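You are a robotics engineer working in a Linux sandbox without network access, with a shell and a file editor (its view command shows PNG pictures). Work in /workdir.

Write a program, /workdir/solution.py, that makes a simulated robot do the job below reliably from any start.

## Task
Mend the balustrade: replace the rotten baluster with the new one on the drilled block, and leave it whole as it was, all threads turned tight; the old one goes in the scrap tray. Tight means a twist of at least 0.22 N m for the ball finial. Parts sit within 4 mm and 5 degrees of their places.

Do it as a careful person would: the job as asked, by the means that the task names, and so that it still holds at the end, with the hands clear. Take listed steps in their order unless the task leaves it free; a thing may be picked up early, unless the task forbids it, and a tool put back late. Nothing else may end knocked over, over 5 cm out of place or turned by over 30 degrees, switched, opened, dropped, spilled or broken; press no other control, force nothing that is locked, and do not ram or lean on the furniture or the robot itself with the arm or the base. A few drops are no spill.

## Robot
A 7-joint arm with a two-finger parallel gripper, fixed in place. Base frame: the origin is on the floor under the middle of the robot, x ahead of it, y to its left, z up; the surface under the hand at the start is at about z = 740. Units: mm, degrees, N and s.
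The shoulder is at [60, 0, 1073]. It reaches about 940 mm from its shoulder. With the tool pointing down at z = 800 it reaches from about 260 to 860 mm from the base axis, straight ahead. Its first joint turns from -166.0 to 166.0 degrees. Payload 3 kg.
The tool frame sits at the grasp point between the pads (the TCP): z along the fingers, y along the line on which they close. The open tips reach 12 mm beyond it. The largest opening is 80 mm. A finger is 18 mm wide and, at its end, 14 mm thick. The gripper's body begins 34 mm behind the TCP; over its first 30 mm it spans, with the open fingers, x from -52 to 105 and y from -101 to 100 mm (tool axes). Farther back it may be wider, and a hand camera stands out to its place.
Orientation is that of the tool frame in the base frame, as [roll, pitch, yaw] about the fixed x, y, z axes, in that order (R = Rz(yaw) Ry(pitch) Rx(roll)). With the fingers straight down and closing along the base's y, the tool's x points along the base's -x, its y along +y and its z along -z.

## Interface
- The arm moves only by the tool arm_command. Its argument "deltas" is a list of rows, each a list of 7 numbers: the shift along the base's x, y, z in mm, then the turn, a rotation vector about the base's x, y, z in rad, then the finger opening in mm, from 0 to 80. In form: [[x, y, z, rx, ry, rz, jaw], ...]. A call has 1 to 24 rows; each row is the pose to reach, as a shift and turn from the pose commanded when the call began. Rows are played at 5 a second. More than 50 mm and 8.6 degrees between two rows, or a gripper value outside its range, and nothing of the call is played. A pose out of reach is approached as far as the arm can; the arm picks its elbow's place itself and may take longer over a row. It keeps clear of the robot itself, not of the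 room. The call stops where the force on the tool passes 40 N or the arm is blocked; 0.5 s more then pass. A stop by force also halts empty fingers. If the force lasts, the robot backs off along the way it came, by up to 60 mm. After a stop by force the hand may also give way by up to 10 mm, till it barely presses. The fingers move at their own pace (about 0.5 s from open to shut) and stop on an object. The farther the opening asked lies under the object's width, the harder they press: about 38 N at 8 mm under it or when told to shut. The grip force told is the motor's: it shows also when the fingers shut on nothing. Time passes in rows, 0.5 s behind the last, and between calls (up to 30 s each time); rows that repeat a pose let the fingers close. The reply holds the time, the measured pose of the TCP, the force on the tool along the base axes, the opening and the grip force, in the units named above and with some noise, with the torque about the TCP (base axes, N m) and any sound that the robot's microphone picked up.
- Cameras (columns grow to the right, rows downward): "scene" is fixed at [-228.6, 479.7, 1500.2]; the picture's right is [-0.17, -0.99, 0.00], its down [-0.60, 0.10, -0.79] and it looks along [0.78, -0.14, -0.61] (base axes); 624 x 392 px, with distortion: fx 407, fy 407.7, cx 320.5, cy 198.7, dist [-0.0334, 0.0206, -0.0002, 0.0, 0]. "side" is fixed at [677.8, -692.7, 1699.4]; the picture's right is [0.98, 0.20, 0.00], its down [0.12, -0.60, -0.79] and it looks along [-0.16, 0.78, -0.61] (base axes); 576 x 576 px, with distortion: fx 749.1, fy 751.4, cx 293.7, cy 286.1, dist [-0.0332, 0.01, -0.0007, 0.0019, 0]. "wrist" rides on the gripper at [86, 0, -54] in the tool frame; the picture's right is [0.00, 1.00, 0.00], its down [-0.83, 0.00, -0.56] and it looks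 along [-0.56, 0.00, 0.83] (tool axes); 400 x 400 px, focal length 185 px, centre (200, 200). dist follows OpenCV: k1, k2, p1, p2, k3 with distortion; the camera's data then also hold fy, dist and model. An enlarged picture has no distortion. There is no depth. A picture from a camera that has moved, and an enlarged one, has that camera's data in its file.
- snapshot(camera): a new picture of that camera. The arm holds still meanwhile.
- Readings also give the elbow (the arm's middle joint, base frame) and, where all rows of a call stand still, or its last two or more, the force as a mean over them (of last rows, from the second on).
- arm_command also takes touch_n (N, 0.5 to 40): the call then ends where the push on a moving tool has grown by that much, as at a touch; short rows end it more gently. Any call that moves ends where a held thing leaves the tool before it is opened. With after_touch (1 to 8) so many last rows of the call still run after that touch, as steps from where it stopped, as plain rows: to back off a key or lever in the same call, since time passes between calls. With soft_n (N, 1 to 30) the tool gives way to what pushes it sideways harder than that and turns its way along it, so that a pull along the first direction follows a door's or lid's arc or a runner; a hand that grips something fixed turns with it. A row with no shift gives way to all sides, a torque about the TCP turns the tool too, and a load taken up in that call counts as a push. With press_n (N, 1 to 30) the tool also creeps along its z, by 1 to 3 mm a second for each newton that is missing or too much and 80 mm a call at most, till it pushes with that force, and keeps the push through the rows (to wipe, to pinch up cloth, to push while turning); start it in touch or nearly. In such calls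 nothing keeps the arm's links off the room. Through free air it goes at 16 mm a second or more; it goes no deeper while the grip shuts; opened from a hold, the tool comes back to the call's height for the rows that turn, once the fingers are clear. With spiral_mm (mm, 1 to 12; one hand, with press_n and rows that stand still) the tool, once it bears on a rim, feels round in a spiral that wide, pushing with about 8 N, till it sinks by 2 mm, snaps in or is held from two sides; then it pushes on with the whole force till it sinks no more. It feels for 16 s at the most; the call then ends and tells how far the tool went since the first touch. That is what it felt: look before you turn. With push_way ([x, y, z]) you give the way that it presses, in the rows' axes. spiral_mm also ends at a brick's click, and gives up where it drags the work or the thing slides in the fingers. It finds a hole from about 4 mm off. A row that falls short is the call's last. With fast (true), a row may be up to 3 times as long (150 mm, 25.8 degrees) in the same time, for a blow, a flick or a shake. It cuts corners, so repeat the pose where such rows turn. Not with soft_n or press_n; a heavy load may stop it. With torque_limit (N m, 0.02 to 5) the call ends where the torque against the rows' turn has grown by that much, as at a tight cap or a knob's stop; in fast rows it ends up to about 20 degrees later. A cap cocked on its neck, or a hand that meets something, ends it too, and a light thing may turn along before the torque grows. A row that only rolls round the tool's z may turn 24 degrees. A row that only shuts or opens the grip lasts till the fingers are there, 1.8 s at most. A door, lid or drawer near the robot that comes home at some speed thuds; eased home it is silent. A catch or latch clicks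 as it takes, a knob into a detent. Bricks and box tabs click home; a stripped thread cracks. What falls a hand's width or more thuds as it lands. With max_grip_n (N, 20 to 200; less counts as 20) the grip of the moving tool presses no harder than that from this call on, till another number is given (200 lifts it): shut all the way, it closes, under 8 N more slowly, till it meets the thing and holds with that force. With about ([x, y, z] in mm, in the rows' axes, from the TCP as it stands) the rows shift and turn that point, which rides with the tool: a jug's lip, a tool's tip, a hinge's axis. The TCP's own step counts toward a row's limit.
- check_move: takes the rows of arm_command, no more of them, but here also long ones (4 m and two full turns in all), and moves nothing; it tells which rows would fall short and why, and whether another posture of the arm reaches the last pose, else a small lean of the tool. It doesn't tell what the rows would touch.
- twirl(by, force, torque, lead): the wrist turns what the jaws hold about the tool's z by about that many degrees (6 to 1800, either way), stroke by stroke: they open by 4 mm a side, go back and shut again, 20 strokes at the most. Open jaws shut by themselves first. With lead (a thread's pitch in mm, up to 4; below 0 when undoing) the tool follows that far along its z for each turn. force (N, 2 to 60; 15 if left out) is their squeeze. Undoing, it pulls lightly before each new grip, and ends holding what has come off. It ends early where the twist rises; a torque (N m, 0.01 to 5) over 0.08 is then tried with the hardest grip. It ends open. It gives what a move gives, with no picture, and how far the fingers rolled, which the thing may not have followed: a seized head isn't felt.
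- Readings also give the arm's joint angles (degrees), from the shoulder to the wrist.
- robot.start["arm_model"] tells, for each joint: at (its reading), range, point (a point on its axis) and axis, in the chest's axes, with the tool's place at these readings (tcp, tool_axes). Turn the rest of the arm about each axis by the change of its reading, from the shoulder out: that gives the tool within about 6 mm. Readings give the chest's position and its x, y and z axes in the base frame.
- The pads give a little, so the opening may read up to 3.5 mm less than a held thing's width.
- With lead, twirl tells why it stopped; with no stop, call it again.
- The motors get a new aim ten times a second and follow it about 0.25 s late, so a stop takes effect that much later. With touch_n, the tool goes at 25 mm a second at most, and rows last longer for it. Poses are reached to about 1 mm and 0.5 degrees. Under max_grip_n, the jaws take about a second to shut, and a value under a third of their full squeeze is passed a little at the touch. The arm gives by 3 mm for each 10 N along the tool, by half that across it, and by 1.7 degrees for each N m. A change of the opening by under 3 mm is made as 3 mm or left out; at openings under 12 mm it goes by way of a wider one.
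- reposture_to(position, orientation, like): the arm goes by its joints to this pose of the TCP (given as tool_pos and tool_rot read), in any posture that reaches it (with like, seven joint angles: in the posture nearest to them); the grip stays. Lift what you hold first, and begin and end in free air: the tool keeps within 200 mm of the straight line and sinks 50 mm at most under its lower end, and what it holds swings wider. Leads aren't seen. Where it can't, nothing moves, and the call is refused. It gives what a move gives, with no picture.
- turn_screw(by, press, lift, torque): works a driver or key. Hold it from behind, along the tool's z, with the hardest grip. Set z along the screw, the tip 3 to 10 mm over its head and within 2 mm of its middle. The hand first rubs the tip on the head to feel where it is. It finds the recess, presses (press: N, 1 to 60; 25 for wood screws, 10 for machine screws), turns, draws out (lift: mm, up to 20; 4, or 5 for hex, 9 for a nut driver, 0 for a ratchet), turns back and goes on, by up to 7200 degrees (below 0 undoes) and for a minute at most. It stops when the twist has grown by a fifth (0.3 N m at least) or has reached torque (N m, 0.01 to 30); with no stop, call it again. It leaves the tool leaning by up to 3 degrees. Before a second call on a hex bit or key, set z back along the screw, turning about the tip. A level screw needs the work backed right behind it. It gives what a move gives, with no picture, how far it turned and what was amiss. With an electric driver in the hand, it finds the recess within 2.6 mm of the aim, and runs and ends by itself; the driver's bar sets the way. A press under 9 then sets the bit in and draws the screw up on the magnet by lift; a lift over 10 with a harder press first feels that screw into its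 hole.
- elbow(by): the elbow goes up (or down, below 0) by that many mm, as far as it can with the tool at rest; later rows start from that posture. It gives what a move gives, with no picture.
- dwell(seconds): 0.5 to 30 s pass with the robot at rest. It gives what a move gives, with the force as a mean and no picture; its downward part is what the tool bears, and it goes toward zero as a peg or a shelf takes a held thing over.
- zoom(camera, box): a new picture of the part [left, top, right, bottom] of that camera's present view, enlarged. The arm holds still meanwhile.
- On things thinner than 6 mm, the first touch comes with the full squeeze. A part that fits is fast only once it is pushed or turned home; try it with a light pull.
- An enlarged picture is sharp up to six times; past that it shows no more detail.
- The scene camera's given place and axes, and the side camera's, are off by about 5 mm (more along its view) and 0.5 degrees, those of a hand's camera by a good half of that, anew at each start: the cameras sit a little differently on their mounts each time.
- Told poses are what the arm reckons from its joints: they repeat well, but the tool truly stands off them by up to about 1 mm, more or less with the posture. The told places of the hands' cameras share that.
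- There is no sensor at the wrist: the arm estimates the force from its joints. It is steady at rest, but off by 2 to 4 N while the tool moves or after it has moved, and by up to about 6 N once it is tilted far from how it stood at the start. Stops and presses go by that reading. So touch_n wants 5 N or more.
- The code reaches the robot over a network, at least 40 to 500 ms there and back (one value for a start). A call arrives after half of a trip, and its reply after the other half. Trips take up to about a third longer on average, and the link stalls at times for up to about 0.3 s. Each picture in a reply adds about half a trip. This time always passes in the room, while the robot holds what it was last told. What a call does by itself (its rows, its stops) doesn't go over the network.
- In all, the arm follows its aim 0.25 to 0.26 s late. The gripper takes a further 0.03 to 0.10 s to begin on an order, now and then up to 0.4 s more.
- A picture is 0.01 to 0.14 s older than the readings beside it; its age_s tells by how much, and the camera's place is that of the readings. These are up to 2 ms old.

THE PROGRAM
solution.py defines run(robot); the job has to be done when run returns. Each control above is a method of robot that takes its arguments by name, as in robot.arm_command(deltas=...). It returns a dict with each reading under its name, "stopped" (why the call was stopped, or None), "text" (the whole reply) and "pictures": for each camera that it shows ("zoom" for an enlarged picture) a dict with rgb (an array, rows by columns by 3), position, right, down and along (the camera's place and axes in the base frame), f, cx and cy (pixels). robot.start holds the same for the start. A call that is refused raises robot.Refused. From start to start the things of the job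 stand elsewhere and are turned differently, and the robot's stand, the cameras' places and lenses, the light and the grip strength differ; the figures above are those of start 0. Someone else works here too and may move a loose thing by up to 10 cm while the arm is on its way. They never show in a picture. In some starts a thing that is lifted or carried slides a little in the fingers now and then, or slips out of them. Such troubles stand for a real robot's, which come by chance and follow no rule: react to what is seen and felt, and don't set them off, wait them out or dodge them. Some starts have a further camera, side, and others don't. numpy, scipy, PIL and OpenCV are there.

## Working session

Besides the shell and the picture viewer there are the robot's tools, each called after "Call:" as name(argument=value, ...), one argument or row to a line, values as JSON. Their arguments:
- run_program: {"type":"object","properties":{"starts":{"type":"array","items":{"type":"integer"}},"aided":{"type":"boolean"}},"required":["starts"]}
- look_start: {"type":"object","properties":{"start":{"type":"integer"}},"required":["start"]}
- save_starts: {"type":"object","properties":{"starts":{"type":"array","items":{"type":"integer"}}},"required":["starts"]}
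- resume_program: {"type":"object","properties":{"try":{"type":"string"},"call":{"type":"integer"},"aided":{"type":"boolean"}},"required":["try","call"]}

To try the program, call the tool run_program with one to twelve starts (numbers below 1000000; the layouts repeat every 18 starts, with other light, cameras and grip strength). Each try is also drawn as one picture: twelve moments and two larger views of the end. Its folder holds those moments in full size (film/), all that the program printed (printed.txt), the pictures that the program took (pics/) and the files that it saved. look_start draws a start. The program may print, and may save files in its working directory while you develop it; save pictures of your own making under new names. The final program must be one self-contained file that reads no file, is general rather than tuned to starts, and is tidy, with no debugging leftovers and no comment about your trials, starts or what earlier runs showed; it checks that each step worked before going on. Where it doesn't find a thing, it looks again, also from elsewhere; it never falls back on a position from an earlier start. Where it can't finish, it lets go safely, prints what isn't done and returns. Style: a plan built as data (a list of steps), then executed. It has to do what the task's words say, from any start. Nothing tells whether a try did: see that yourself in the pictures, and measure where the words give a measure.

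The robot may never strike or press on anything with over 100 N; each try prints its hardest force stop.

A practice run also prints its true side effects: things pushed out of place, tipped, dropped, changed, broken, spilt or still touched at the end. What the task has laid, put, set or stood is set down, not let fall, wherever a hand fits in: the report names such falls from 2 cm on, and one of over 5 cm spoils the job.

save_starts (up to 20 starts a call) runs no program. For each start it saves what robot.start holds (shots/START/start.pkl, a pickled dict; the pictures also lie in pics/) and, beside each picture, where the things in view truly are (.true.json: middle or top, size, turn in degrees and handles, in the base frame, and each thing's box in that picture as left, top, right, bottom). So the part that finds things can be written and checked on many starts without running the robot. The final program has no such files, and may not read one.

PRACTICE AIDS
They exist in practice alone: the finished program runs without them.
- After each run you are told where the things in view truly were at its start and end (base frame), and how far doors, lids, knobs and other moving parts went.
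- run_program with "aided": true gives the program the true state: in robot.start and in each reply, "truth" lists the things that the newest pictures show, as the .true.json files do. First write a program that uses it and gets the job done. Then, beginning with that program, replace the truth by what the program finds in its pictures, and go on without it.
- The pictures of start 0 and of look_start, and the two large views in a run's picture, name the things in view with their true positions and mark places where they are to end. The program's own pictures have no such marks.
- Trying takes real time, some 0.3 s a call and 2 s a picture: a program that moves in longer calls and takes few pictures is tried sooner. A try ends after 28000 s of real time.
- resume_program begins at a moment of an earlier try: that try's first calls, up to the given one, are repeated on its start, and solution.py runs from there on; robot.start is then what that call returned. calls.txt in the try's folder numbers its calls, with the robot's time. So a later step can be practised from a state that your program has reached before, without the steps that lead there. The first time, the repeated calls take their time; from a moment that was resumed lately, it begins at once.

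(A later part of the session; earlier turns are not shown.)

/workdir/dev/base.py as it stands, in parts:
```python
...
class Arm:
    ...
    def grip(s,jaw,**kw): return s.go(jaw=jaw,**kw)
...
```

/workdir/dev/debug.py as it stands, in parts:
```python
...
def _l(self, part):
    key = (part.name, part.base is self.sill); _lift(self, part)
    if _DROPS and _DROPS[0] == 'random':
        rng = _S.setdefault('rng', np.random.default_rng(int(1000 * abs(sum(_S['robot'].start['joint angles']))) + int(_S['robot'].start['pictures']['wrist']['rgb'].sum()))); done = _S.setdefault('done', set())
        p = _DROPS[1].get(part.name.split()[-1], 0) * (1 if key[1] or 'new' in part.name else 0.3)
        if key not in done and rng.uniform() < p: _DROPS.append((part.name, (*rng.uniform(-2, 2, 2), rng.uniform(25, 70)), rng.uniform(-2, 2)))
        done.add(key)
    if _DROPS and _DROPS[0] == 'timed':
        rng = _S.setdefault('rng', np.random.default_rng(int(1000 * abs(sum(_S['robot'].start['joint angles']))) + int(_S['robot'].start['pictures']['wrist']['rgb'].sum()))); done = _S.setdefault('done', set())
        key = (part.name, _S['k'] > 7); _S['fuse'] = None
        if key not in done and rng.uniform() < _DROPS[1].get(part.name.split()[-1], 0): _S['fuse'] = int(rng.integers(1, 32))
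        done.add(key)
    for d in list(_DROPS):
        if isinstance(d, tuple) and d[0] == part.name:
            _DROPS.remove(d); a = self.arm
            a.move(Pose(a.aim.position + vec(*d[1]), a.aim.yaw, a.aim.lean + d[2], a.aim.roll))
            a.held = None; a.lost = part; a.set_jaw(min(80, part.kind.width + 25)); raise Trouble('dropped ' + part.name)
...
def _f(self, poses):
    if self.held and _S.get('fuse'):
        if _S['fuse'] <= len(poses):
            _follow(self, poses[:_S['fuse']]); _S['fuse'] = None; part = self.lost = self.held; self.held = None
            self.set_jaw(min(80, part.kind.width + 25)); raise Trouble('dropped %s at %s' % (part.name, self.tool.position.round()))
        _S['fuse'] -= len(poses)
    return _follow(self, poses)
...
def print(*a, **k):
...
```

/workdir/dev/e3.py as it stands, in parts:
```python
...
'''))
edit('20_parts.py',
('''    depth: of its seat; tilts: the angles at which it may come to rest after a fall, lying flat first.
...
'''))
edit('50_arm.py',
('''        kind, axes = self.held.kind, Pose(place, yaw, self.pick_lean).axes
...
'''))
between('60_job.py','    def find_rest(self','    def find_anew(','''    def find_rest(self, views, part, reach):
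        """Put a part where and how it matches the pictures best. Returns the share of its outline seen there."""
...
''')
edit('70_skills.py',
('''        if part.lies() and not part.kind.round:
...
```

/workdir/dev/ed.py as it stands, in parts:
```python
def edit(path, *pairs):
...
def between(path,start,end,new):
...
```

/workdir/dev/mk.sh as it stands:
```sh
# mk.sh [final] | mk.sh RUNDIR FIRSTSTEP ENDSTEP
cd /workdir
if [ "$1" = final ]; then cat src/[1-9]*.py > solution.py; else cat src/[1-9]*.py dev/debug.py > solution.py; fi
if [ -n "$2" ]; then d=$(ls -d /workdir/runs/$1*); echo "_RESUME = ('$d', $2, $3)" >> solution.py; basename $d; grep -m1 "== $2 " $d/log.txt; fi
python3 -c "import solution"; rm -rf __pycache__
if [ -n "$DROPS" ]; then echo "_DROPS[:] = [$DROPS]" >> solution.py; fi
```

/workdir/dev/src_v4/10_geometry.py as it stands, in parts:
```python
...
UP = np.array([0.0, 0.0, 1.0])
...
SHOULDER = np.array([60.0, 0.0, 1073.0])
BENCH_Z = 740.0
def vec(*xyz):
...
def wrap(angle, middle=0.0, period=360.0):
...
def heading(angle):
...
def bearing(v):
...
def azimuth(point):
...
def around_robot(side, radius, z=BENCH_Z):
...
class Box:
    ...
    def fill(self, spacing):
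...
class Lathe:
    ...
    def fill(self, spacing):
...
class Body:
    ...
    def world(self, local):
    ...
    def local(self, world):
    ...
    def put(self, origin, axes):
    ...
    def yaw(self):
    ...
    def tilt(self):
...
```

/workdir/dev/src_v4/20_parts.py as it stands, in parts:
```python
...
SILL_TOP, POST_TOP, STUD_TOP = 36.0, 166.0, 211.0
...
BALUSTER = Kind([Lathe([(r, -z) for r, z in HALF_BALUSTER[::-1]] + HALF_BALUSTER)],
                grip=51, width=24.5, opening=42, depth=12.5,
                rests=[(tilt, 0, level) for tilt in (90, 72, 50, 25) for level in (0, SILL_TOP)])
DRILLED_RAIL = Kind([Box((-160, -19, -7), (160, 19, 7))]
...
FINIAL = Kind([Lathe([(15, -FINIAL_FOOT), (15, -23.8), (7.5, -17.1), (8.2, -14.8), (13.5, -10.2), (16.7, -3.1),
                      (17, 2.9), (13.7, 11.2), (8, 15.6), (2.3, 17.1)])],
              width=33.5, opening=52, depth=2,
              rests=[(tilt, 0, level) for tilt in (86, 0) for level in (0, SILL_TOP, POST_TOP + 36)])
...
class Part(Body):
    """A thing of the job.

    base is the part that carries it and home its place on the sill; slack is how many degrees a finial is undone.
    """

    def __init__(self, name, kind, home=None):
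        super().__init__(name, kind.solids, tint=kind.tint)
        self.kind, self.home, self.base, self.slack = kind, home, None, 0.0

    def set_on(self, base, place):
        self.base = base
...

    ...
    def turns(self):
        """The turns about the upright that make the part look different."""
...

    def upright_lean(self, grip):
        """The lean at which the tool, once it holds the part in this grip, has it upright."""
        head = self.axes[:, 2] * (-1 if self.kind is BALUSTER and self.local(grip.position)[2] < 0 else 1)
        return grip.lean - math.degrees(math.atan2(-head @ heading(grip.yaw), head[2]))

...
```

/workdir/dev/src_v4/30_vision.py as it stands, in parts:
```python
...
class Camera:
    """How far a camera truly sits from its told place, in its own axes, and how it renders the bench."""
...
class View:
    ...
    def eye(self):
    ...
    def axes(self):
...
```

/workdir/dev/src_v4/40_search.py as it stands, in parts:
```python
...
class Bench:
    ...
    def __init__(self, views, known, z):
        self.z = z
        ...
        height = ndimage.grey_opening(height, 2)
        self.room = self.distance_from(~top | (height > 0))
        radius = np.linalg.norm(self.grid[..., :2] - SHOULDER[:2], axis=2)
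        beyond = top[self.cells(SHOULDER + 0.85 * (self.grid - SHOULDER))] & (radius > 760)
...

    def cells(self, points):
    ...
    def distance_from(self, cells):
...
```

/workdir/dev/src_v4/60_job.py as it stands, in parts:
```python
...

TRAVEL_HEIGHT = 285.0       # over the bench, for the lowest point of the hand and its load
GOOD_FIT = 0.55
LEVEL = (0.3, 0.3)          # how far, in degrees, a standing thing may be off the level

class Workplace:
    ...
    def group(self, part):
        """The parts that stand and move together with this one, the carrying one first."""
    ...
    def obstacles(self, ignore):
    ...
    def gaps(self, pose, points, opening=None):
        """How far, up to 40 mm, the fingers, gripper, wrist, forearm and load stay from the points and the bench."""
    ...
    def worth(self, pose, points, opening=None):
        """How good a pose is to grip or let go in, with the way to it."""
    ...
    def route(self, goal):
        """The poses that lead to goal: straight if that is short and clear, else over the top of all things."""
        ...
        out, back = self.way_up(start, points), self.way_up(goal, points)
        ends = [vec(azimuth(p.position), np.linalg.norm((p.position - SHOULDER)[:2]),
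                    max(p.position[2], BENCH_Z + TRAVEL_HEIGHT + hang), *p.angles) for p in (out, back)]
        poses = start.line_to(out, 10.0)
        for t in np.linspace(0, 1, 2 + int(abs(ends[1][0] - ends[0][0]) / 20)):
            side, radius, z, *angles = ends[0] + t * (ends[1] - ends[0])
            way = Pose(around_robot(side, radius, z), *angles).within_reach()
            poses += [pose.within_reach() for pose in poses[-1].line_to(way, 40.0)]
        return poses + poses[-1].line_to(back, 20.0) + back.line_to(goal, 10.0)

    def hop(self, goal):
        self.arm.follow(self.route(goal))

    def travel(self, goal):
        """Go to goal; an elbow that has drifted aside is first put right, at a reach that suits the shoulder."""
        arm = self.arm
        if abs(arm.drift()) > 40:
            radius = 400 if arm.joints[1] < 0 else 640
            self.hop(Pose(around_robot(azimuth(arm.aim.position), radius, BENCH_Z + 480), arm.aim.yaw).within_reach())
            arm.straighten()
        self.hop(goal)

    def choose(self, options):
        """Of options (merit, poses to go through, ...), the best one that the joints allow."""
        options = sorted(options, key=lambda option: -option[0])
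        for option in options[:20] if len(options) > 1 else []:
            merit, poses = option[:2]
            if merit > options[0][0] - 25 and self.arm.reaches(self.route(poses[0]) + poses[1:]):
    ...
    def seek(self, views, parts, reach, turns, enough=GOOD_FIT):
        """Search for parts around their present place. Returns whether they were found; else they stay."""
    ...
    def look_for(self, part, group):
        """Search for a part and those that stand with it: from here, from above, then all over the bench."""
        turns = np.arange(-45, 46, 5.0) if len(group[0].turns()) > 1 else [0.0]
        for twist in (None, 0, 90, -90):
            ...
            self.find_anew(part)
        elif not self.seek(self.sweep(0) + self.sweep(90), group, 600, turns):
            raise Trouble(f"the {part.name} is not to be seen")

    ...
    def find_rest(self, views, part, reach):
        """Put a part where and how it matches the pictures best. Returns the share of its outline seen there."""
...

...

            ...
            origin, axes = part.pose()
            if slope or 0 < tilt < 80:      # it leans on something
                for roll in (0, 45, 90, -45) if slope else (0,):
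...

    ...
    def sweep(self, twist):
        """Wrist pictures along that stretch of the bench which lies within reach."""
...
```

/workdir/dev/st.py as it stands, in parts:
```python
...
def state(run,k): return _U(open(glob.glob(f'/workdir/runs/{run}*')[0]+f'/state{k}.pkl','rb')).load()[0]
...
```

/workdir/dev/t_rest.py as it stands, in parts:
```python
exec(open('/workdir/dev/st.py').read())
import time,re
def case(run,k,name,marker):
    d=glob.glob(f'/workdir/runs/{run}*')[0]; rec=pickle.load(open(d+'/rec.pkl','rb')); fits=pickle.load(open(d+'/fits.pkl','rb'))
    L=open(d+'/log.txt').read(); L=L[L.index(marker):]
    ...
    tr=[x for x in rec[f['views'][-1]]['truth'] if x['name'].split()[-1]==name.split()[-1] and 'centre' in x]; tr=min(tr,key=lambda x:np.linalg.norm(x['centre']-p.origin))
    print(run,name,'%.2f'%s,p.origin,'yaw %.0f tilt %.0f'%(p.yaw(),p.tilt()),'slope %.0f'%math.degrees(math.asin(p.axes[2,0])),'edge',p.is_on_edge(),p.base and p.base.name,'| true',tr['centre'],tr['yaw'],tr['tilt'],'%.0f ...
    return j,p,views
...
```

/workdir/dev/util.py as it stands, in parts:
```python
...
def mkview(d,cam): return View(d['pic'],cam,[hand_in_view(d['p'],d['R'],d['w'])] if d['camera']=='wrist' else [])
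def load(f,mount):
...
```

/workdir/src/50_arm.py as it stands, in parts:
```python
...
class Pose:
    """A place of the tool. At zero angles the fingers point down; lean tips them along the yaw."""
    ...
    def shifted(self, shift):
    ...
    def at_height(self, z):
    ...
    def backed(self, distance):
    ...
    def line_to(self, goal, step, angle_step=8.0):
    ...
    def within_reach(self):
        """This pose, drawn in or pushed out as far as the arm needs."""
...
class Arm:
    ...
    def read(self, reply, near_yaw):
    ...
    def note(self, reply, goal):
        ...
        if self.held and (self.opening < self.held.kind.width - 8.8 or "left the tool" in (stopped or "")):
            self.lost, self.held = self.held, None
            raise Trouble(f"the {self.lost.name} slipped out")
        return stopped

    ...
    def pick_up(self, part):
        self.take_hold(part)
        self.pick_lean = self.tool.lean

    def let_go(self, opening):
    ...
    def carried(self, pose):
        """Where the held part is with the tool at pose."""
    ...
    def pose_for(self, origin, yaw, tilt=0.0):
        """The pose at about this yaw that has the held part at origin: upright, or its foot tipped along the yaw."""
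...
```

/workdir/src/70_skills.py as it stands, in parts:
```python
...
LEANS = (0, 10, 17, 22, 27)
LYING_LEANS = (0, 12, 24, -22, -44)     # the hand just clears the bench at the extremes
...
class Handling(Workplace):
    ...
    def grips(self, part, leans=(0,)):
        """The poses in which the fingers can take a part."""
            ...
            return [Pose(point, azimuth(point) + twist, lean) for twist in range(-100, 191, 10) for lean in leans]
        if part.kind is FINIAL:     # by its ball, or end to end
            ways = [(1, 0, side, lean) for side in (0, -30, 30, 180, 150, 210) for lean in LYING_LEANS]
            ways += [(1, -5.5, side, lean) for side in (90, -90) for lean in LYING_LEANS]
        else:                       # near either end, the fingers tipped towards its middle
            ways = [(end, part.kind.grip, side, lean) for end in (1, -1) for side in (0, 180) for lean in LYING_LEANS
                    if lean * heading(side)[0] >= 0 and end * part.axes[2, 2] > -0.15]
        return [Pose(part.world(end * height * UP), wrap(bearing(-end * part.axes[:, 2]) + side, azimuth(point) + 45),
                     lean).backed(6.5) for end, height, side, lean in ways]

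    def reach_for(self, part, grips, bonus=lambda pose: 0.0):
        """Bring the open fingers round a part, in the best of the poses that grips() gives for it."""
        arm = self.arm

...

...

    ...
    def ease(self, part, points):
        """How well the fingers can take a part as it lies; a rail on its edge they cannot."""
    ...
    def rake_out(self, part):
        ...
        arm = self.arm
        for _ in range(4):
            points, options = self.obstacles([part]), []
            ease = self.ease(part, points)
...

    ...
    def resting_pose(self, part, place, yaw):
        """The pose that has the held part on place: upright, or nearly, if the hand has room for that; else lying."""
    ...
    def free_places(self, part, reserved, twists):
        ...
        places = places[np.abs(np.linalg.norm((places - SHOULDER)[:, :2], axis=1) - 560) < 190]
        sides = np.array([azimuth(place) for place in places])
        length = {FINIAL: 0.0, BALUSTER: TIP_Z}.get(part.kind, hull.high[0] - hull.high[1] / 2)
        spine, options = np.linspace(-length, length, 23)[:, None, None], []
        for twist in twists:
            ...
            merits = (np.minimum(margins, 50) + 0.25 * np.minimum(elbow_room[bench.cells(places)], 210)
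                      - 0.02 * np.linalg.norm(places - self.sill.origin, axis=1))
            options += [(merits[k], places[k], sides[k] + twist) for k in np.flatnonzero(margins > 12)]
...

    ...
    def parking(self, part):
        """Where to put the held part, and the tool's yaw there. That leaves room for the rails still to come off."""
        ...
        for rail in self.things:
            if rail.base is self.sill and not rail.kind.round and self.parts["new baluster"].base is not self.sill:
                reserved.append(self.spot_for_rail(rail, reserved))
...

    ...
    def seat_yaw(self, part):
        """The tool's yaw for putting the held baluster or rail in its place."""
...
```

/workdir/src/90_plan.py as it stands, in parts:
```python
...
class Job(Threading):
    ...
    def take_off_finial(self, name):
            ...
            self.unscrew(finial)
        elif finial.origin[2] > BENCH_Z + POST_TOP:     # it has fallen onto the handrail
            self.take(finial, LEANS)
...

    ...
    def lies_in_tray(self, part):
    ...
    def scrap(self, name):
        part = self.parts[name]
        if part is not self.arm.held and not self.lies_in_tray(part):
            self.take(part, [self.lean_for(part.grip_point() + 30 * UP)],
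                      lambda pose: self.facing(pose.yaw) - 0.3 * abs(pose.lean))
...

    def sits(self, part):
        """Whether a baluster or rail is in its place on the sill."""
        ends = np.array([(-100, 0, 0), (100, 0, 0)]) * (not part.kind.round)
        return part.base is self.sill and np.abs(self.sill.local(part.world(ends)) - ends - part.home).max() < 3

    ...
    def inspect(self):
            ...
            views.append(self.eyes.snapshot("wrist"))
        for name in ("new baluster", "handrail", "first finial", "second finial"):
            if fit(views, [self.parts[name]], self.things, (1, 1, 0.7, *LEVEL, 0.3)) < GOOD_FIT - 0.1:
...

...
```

```bash
cd /workdir && cat dev/st.py && python3 - <<'EOF'
import sys; sys.path.insert(0,'dev')
from ed import *
edit('20_parts.py',('rests=[(tilt, 0, level) for tilt in (90, 72, 50, 25) for level in (0, SILL_TOP)])',
 'rests=[(90, 0, 0)] + [(tilt, 0, level) for tilt in (84, 70, 50, 25) for level in (0, 18, SILL_TOP)])'))
edit('60_job.py',('if slope or 0 < tilt < 80:      # it leans on something','if slope or 0 < tilt < 85:      # it leans on something'),
('''        elif not self.seek(self.sweep(0) + self.sweep(90), group, 600, turns):
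''','''        elif not self.seek(self.sweep(0) + self.sweep(90), group, 600, 2 * turns):
'''),
("turns = np.arange(-45, 46, 5.0) if len(group[0].turns()) > 1 else [0.0]","turns = np.arange(-45, 46, 3.75) if len(group[0].turns()) > 1 else np.zeros(1)"),
('''TRAVEL_HEIGHT = 285.0       # over the bench, for the lowest point of the hand and its load
''','''TRAVEL_HEIGHT = 285.0       # over the bench, for the lowest point of the hand and its load
CARRY_HEIGHT = 65.0         # the same, where a load passes over nothing tall
'''))
between('60_job.py','''        ends = [vec(azimuth(p.position), np.linalg''','    def hop(self, goal):','''        ends = [vec(azimuth(p.position), np.linalg.norm((p.position - SHOULDER)[:2]),
                    max(p.position[2], BENCH_Z + TRAVEL_HEIGHT + hang), *p.angles) for p in (out, back)]
        ways = []
        for t in np.linspace(0, 1, 2 + int(abs(ends[1][0] - ends[0][0]) / 20)):
            side, radius, z, *angles = ends[0] + t * (ends[1] - ends[0])
            ways.append(Pose(around_robot(side, radius, z), *angles).within_reach())
        if self.arm.held:
            ways = self.lowered(ways, points, BENCH_Z + CARRY_HEIGHT + hang, out, back)
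        poses = start.line_to(out, 10.0)
        for way in ways:
            poses += [pose.within_reach() for pose in poses[-1].line_to(way, 40.0)]
        return poses + poses[-1].line_to(back, 20.0) + back.line_to(goal, 10.0)

    def lowered(self, ways, points, floor, out, back):
        """A way over the top, let down as far as all stays well clear: a load is carried no higher than need be."""
        poses = ways[:1] + [pose.within_reach() for a, b in zip(ways, ways[1:]) for pose in a.line_to(b, 25.0, 6.0)]
        heights = []
        for pose in poses:
            strain, lower = pose.strain() + 1, pose.shifted(-25 * UP)
            while lower.position[2] > floor and lower.strain() <= strain and self.gaps(lower, points).min() > 30:
                lower = lower.shifted(-25 * UP)
            heights.append(lower.position[2] + 25)
        heights[0], heights[-1] = max(heights[0], out.position[2]), max(heights[-1], back.position[2])
        return [pose.at_height(z) for pose, z in zip(poses, ndimage.maximum_filter1d(heights, 3))]

''')
edit('40_search.py',('        self.room = self.distance_from(~top | (height > 0))\n','        self.room, self.inland = self.distance_from(~top | (height > 0)), self.distance_from(~top)\n'))
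edit('70_skills.py',('''        sides = np.array([azimuth(place) for place in places])
''','''        sides = np.array([azimuth(place) for place in places])
        inland = part.kind.round * np.minimum(bench.inland[bench.cells(places)], 260)      # round parts may roll
'''),('''                      - 0.02 * np.linalg.norm(places - self.sill.origin, axis=1))''','''                      + 0.25 * inland - 0.02 * np.linalg.norm(places - self.sill.origin, axis=1))'''))
between('70_skills.py','''        if part.kind is FINIAL:     # by its ball''','    def reach_for(','''        if part.kind is FINIAL:     # by its ball, or end to end
            ways = [(1, 0, side, lean) for side in (0, -30, 30, 180, 150, 210) for lean in LYING_LEANS]
            ways += [(1, -5.5, side, lean) for side in (90, -90) for lean in LYING_LEANS]
        else:                       # near either end, the fingers tipped towards its middle, or at the middle
            ways = [(end, part.kind.grip, side, lean) for end in (1, -1) for side in (0, 180) for lean in LYING_LEANS
                    if lean * heading(side)[0] >= 0]
            ways += [(1, 0, side, lean) for side in (0, 180) for lean in LYING_LEANS]
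        poses = [Pose(part.world(end * height * UP), wrap(bearing(-end * part.axes[:, 2]) + side, azimuth(point) + 45),
                      lean).backed(6.5) for end, height, side, lean in ways]
        return [pose for pose in poses if ((part.fill(5) - pose.position) @ pose.axes[:, 2]).min() > -32]

''')
EOF
grep -n "def fill" -A8 src/10_geometry.py | tail -12; sed -n '/def put_baluster_in/,/def put_rail_back/p' src/90_plan.py
```

```text
exec(open('/workdir/dev/util.py').read())
class _U(pickle.Unpickler):
    def persistent_load(s, i): return None if i in('robot','view') else globals()[i[2:]] if i[0]=='g' else globals()[i[2:]].solids
    def find_class(s,m,n): return globals()[n] if n in globals() and m.split('.')[0] not in ('numpy','builtins','scipy') else super().find_class(m,n)
def state(run,k): return _U(open(glob.glob(f'/workdir/runs/{run}*')[0]+f'/state{k}.pkl','rb')).load()[0]
def detail(j,pose,pts,op=None):
    return ' '.join('%s:%s'%(b.name[:4],[int(min(99,s.distance(b.local(pts)).min())) for s in b.solids]) for b in j.moving_bodies(pose,op or j.arm.jaw))
210-    rows[:, :3], rows[:, 3:6], rows[:, 6] = points, tangents, weights
211-    return rows
--
256:    def fill(self, spacing):
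257-        return self.world(np.vstack([s.fill(spacing) for s in self.solids]))
258-
259-
260-def move_together(bodies, pivot, shift, rotation):
261-    for body in bodies:
262-        body.put(pivot + shift + rotation @ (body.origin - pivot), rotation @ body.axes)
263-
264-
    def put_baluster_in(self, name):
        part = self.parts[name]
        home = self.sill.world(part.home)
        points = self.obstacles([part])

        @functools.cache
        def suits_socket(lean):
            poses = [Pose(home + part.kind.grip * UP, yaw, lean).backed(6) for yaw in self.socket_yaws(home)]
            worth = max(self.worth(pose, points, part.kind.opening) for pose in poses) if abs(lean) < 75 else 0
            return 38 * np.clip(worth / 5, 0, 1)

        for _ in range(3):
            if self.sits(part):
                return
            if part is not self.arm.held:
                self.take(part, [self.lean_for(part.grip_point(), home + 90 * UP)],
                          lambda pose: part.lies() and suits_socket(round(part.upright_lean(pose))))
            if abs(self.arm.pose_for(home, 0).lean) < 75:
                return self.seat(part)
            self.set_down(part)
        raise Trouble(f"the {name} cannot be brought upright")

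    def put_rail_back(self, name):
```

```bash
cd /workdir && python3 - <<'EOF'
import sys; sys.path.insert(0,'dev')
from ed import *
edit('70_skills.py',('''        return [pose for pose in poses if ((part.fill(5) - pose.position) @ pose.axes[:, 2]).min() > -32]
''','''        body = part.fill(5)         # none of it may reach the gripper's body
        return [pose for pose in poses if ((body - pose.position) @ pose.axes[:, 2]).min() > -32]
'''))
edit('20_parts.py',('''        """The lean at which the tool, once it holds the part in this grip, has it upright."""
        head =''','''        """The lean at which the tool, once it holds the part in this grip, has it upright; 90 where that won't do."""
        if self.is_held_low(grip):
            return 90.0
        head ='''),('''    def upright_lean(self, grip):''','''    def is_held_low(self, grip):
        return self.kind is BALUSTER and abs(self.local(grip.position)[2]) < 25

    def upright_lean(self, grip):'''))
edit('90_plan.py',('''        for _ in range(3):
            if self.sits(part):''','''        for _ in range(4):
            if self.sits(part):'''),('if abs(self.arm.pose_for(home, 0).lean) < 75:','if abs(self.arm.pose_for(home, 0).lean) < 75 and not part.is_held_low(self.arm.tool):'))
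EOF
sh dev/mk.sh; head -20 dev/util.py; cat > dev/t_118.py <<'EOF'
exec(open('/workdir/dev/st.py').read())
import time
d=glob.glob('/workdir/runs/057_start118')[0]; rec=pickle.load(open(d+'/rec.pkl','rb')); fits=pickle.load(open(d+'/fits.pkl','rb'))
j=state('057_start118',8); j.cloud={}; p=j.parts['new baluster']; p.base=None
for n,reach in ((153,200),(163,40),(216,200),(226,40)):
    f=fits[n]; c=Camera(); c.shift,c.rotation,c.bench_colour=f['cam']; views=[mkview(rec[v],c) for v in f['views']]
    p.put(vec(701,189,1100) if reach>100 else vec(725,256,748),np.eye(3)); t=time.time()
    s=j.find_rest(views,p,reach); print(n,'%.2f'%s,p.origin,'yaw %.0f tilt %.0f'%(p.yaw(),p.tilt()),'%.0fs'%(time.time()-t))
pts=j.obstacles([p])
for g in j.grips(p):
    w=j.worth(g,pts,42)
    if w>-60: print(g.position,g.angles,'%.0f'%w,round(p.upright_lean(g)),p.local(g.position)[2].round())
EOF
python3 dev/t_118.py
```

```text
import glob,pickle,sys,json
src=''.join(open(f).read() for f in sorted(glob.glob('/workdir/src/[1-9]*.py')))
exec(compile(src,'solution','exec'))
np.set_printoptions(precision=2,suppress=True,linewidth=200)
def mkview(d,cam): return View(d['pic'],cam,[hand_in_view(d['p'],d['R'],d['w'])] if d['camera']=='wrist' else [])
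def load(f,mount):
    d=pickle.load(open(f,'rb')); v=mkview(d,mount); v.d=d; return v
def draw(v,bodies,others=[],k=2,crop=None):
    im=cv2.resize(v.rgb[...,::-1],None,fx=k,fy=k,interpolation=cv2.INTER_CUBIC)
    rows=v.outline(bodies,[o for o in others if o not in bodies]); px=(v.project(rows[:,:3])[0]+.5)*k-.5
    for p,w in zip(px,rows[:,6]): cv2.circle(im,(int(p[0]*16),int(p[1]*16)),16,(0,255,0) if w==1 else (255,0,255),-1,cv2.LINE_AA,4)
    return im
def sheet(ims,cols,out='/workdir/dev/m.png'):
    h=max(i.shape[0] for i in ims); w=max(i.shape[1] for i in ims)
    rows=(len(ims)+cols-1)//cols; M=np.zeros((rows*h,cols*w,3),np.uint8)
    for i,im in enumerate(ims): M[i//cols*h:i//cols*h+im.shape[0],i%cols*w:i%cols*w+im.shape[1]]=im
    cv2.imwrite(out,M)
def assembly(x,y,yaw):
    s=Body('sill',SILL,(x,y,740),yawed(yaw)); A=s.axes
    return [s,Body('dr',DRILLED_RAIL,s.world((0,0,173)),A),Body('hr',HANDRAIL,s.world((0,0,191)),A)]+[Body('b',BALUSTER,s.world((x,0,101)),A) for x in SOCKET_X]+[Body('f',FINIAL,s.world((x,0,202+FINIAL_FOOT)),A) for x in STUD_X]
153 0.61 [738.53 236.31 776.24] yaw 141 tilt 86 7s
163 0.96 [737.37 236.48 781.62] yaw 141 tilt 79 10s
216 0.64 [738.02 236.59 779.18] yaw -39 tilt 97 6s
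226 0.94 [737.34 236.47 781.45] yaw 141 tilt 79 10s
[705.81 197.61 778.16] [50.95  0.    0.  ] -1 -101 -50.0
[704.96 196.56 778.02] [50.95 12.    0.  ] 6 -89 -51.0
[704.14 195.55 777.6 ] [50.95 24.    0.  ] 4 -77 -52.0
[736.49 235.42 787.81] [50.95 12.    0.  ] -47 90 -0.0
[735.68 234.42 787.39] [50.95 24.    0.  ] -17 90 -1.0
```

```bash
cd /workdir && sed -i 's/is_held_low/is_held_by_middle/g' src/*.py && python3 - <<'EOF'
import sys; sys.path.insert(0,'dev')
from ed import *
edit('20_parts.py',('''    base is the part that carries it and home its place on the sill; slack is how many degrees a finial is undone.
''','''    base is the part that carries it and home its place on the sill; slack is how many degrees a finial is undone.
    A part that has fallen is still to be set down properly, wherever it has landed.
'''),("self.kind, self.home, self.base, self.slack = kind, home, None, 0.0","self.kind, self.home, self.base, self.slack, self.fallen = kind, home, None, 0.0, False"))
edit('50_arm.py',("        self.pick_lean = self.tool.lean\n","        self.pick_lean, part.fallen = self.tool.lean, False\n"),
("            self.lost, self.held = self.held, None\n","            self.lost, self.held = self.held, None\n            self.lost.fallen = True\n"))
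edit('90_plan.py',('''        if part is not self.arm.held and not self.lies_in_tray(part):
''','''        fallen_in = part.fallen and self.ease(part, self.obstacles([part])) > 0
        if part is not self.arm.held and (fallen_in or not self.lies_in_tray(part)):
'''),('''        return part.base is self.sill and np.abs(self.sill.local(part.world(ends)) - ends - part.home).max() < 3''',
'''        off = np.abs(self.sill.local(part.world(ends)) - ends - part.home).max()
        return part.base is self.sill and off < 3 and not part.fallen'''))
edit('dev/debug.py',("part = self.lost = self.held; self.held = None","part = self.lost = self.held; self.held = None; part.fallen = True"),("int(rng.integers(1, 32))","int(rng.integers(1, 40))"))
EOF
cat > dev/t_route.py <<'EOF'
exec(open('/workdir/dev/st.py').read())
import time
for run in ('057_start124','057_start118','057_start120'):
  for k,name in ((3,'second finial'),(4,'handrail'),(8,'new baluster')):
    j=state(run,k); j.cloud={}; j.bench.inland=j.bench.room; p=j.parts[name]; a=j.arm
    g=max(j.grips(p,LEANS),key=lambda g:j.worth(g,j.obstacles([p]))-abs(g.lean)); a.aim=a.tool=g; a.jaw=p.kind.width-9.5
    a.pick_up(p); base=p.base; p.base=None; a.aim=a.tool=g.shifted((14+p.kind.depth)*UP); p.put(*a.carried(a.tool))
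    j.choose=lambda o:max(o,key=lambda x:x[0])
    if k<8: place,yaw=j.parking(p); goal=j.resting_pose(p,place,yaw).shifted(55*UP)
    else: goal=a.pose_for(j.sill.world(p.home)+37*UP,j.seat_yaw(p))
    t=time.time(); r=j.route(goal); t=time.time()-t; pts=j.obstacles([])
    print(run,name,a.aim.position.round(),goal.position.round(),len(r),'%.2fs'%t,' '.join('%d'%(q.position[2]-740) for q in r),'| min gap',np.min([j.gaps(q,pts) for q in r[3:-3]],0).round())
EOF
python3 dev/t_route.py
```

```text
057_start124 second finial [622. 511. 987.] [440. 430. 824.] 21 0.17s 247 267 288 288 288 288 263 263 238 213 213 213 213 195 176 157 139 120 102 83 83 | min gap [40. 26. 40. 40. 36.]
057_start124 handrail [587. 382. 979.] [280. 430. 810.] 21 0.25s 239 275 275 275 275 275 250 225 225 193 162 131 100 100 100 100 100 100 85 70 70 | min gap [40. 40. 40. 40. 39.]
057_start124 new baluster [751.  48. 907.] [594. 409. 929.] 62 0.60s 166 190 213 213 213 213 213 213 213 213 213 213 213 213 213 213 213 213 213 213 213 213 213 213 213 213 213 213 213 213 213 213 213 213 213 213 213 213 213 213 246 280 313 338 338 338 338 338 338 338 338 338 338 319 301 282 263 244 226 207 188 188 | min gap [40. 40. 40. 40. 25.]
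057_start118 second finial [760. 368. 987.] [600. 210. 824.] 20 0.23s 247 267 288 288 288 288 263 263 238 213 213 213 188 151 113 113 113 98 83 83 | min gap [40. 40. 40. 40. 40.]
057_start118 handrail [801. 241. 979.] [580. 270. 810.] 16 0.16s 239 275 275 275 275 250 225 225 200 175 175 137 100 85 69 69 | min gap [40. 40. 40. 40. 39.]
057_start118 new baluster [593.  39. 906.] [791. 269. 928.] 20 0.23s 166 189 213 213 213 213 213 213 213 213 213 213 213 213 213 213 205 196 188 188 | min gap [40. 29. 40. 40. 34.]
057_start120 second finial [482. 543. 986.] [780.  50. 823.] 34 0.32s 245 267 288 288 288 263 263 263 263 263 238 213 213 213 213 213 213 238 238 238 238 238 238 213 188 163 163 163 138 113 113 98 82 82 | min gap [40. 33. 40. 40. 34.]
057_start120 handrail [517. 413. 979.] [300. 350. 809.] 17 0.18s 238 275 275 275 275 250 225 225 200 175 137 100 100 100 84 69 69 | min gap [40. 40. 40. 40. 39.]
057_start120 new baluster [720. 228. 906.] [510. 440. 927.] 28 0.21s 165 189 213 213 213 213 213 213 213 213 213 244 276 307 338 338 338 338 338 319 300 281 262 243 224 205 186 186 | min gap [40. 28. 40. 40. 23.]
```

```bash
cd /workdir && DROPS="'timed', dict(finial=0.3, baluster=0.5, rail=0.3, handrail=0.3)" sh dev/mk.sh; cat dev/sum.sh
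```

```text
# sum.sh RUNPREFIX : step times and troubles
for d in /workdir/runs/$1*; do echo "$(basename $d): $(grep '== ' $d/log.txt | awk '{printf "%s@%d ", $4, $1}')"; grep '!!' $d/log.txt | cut -c1-150 | head -8; done
```

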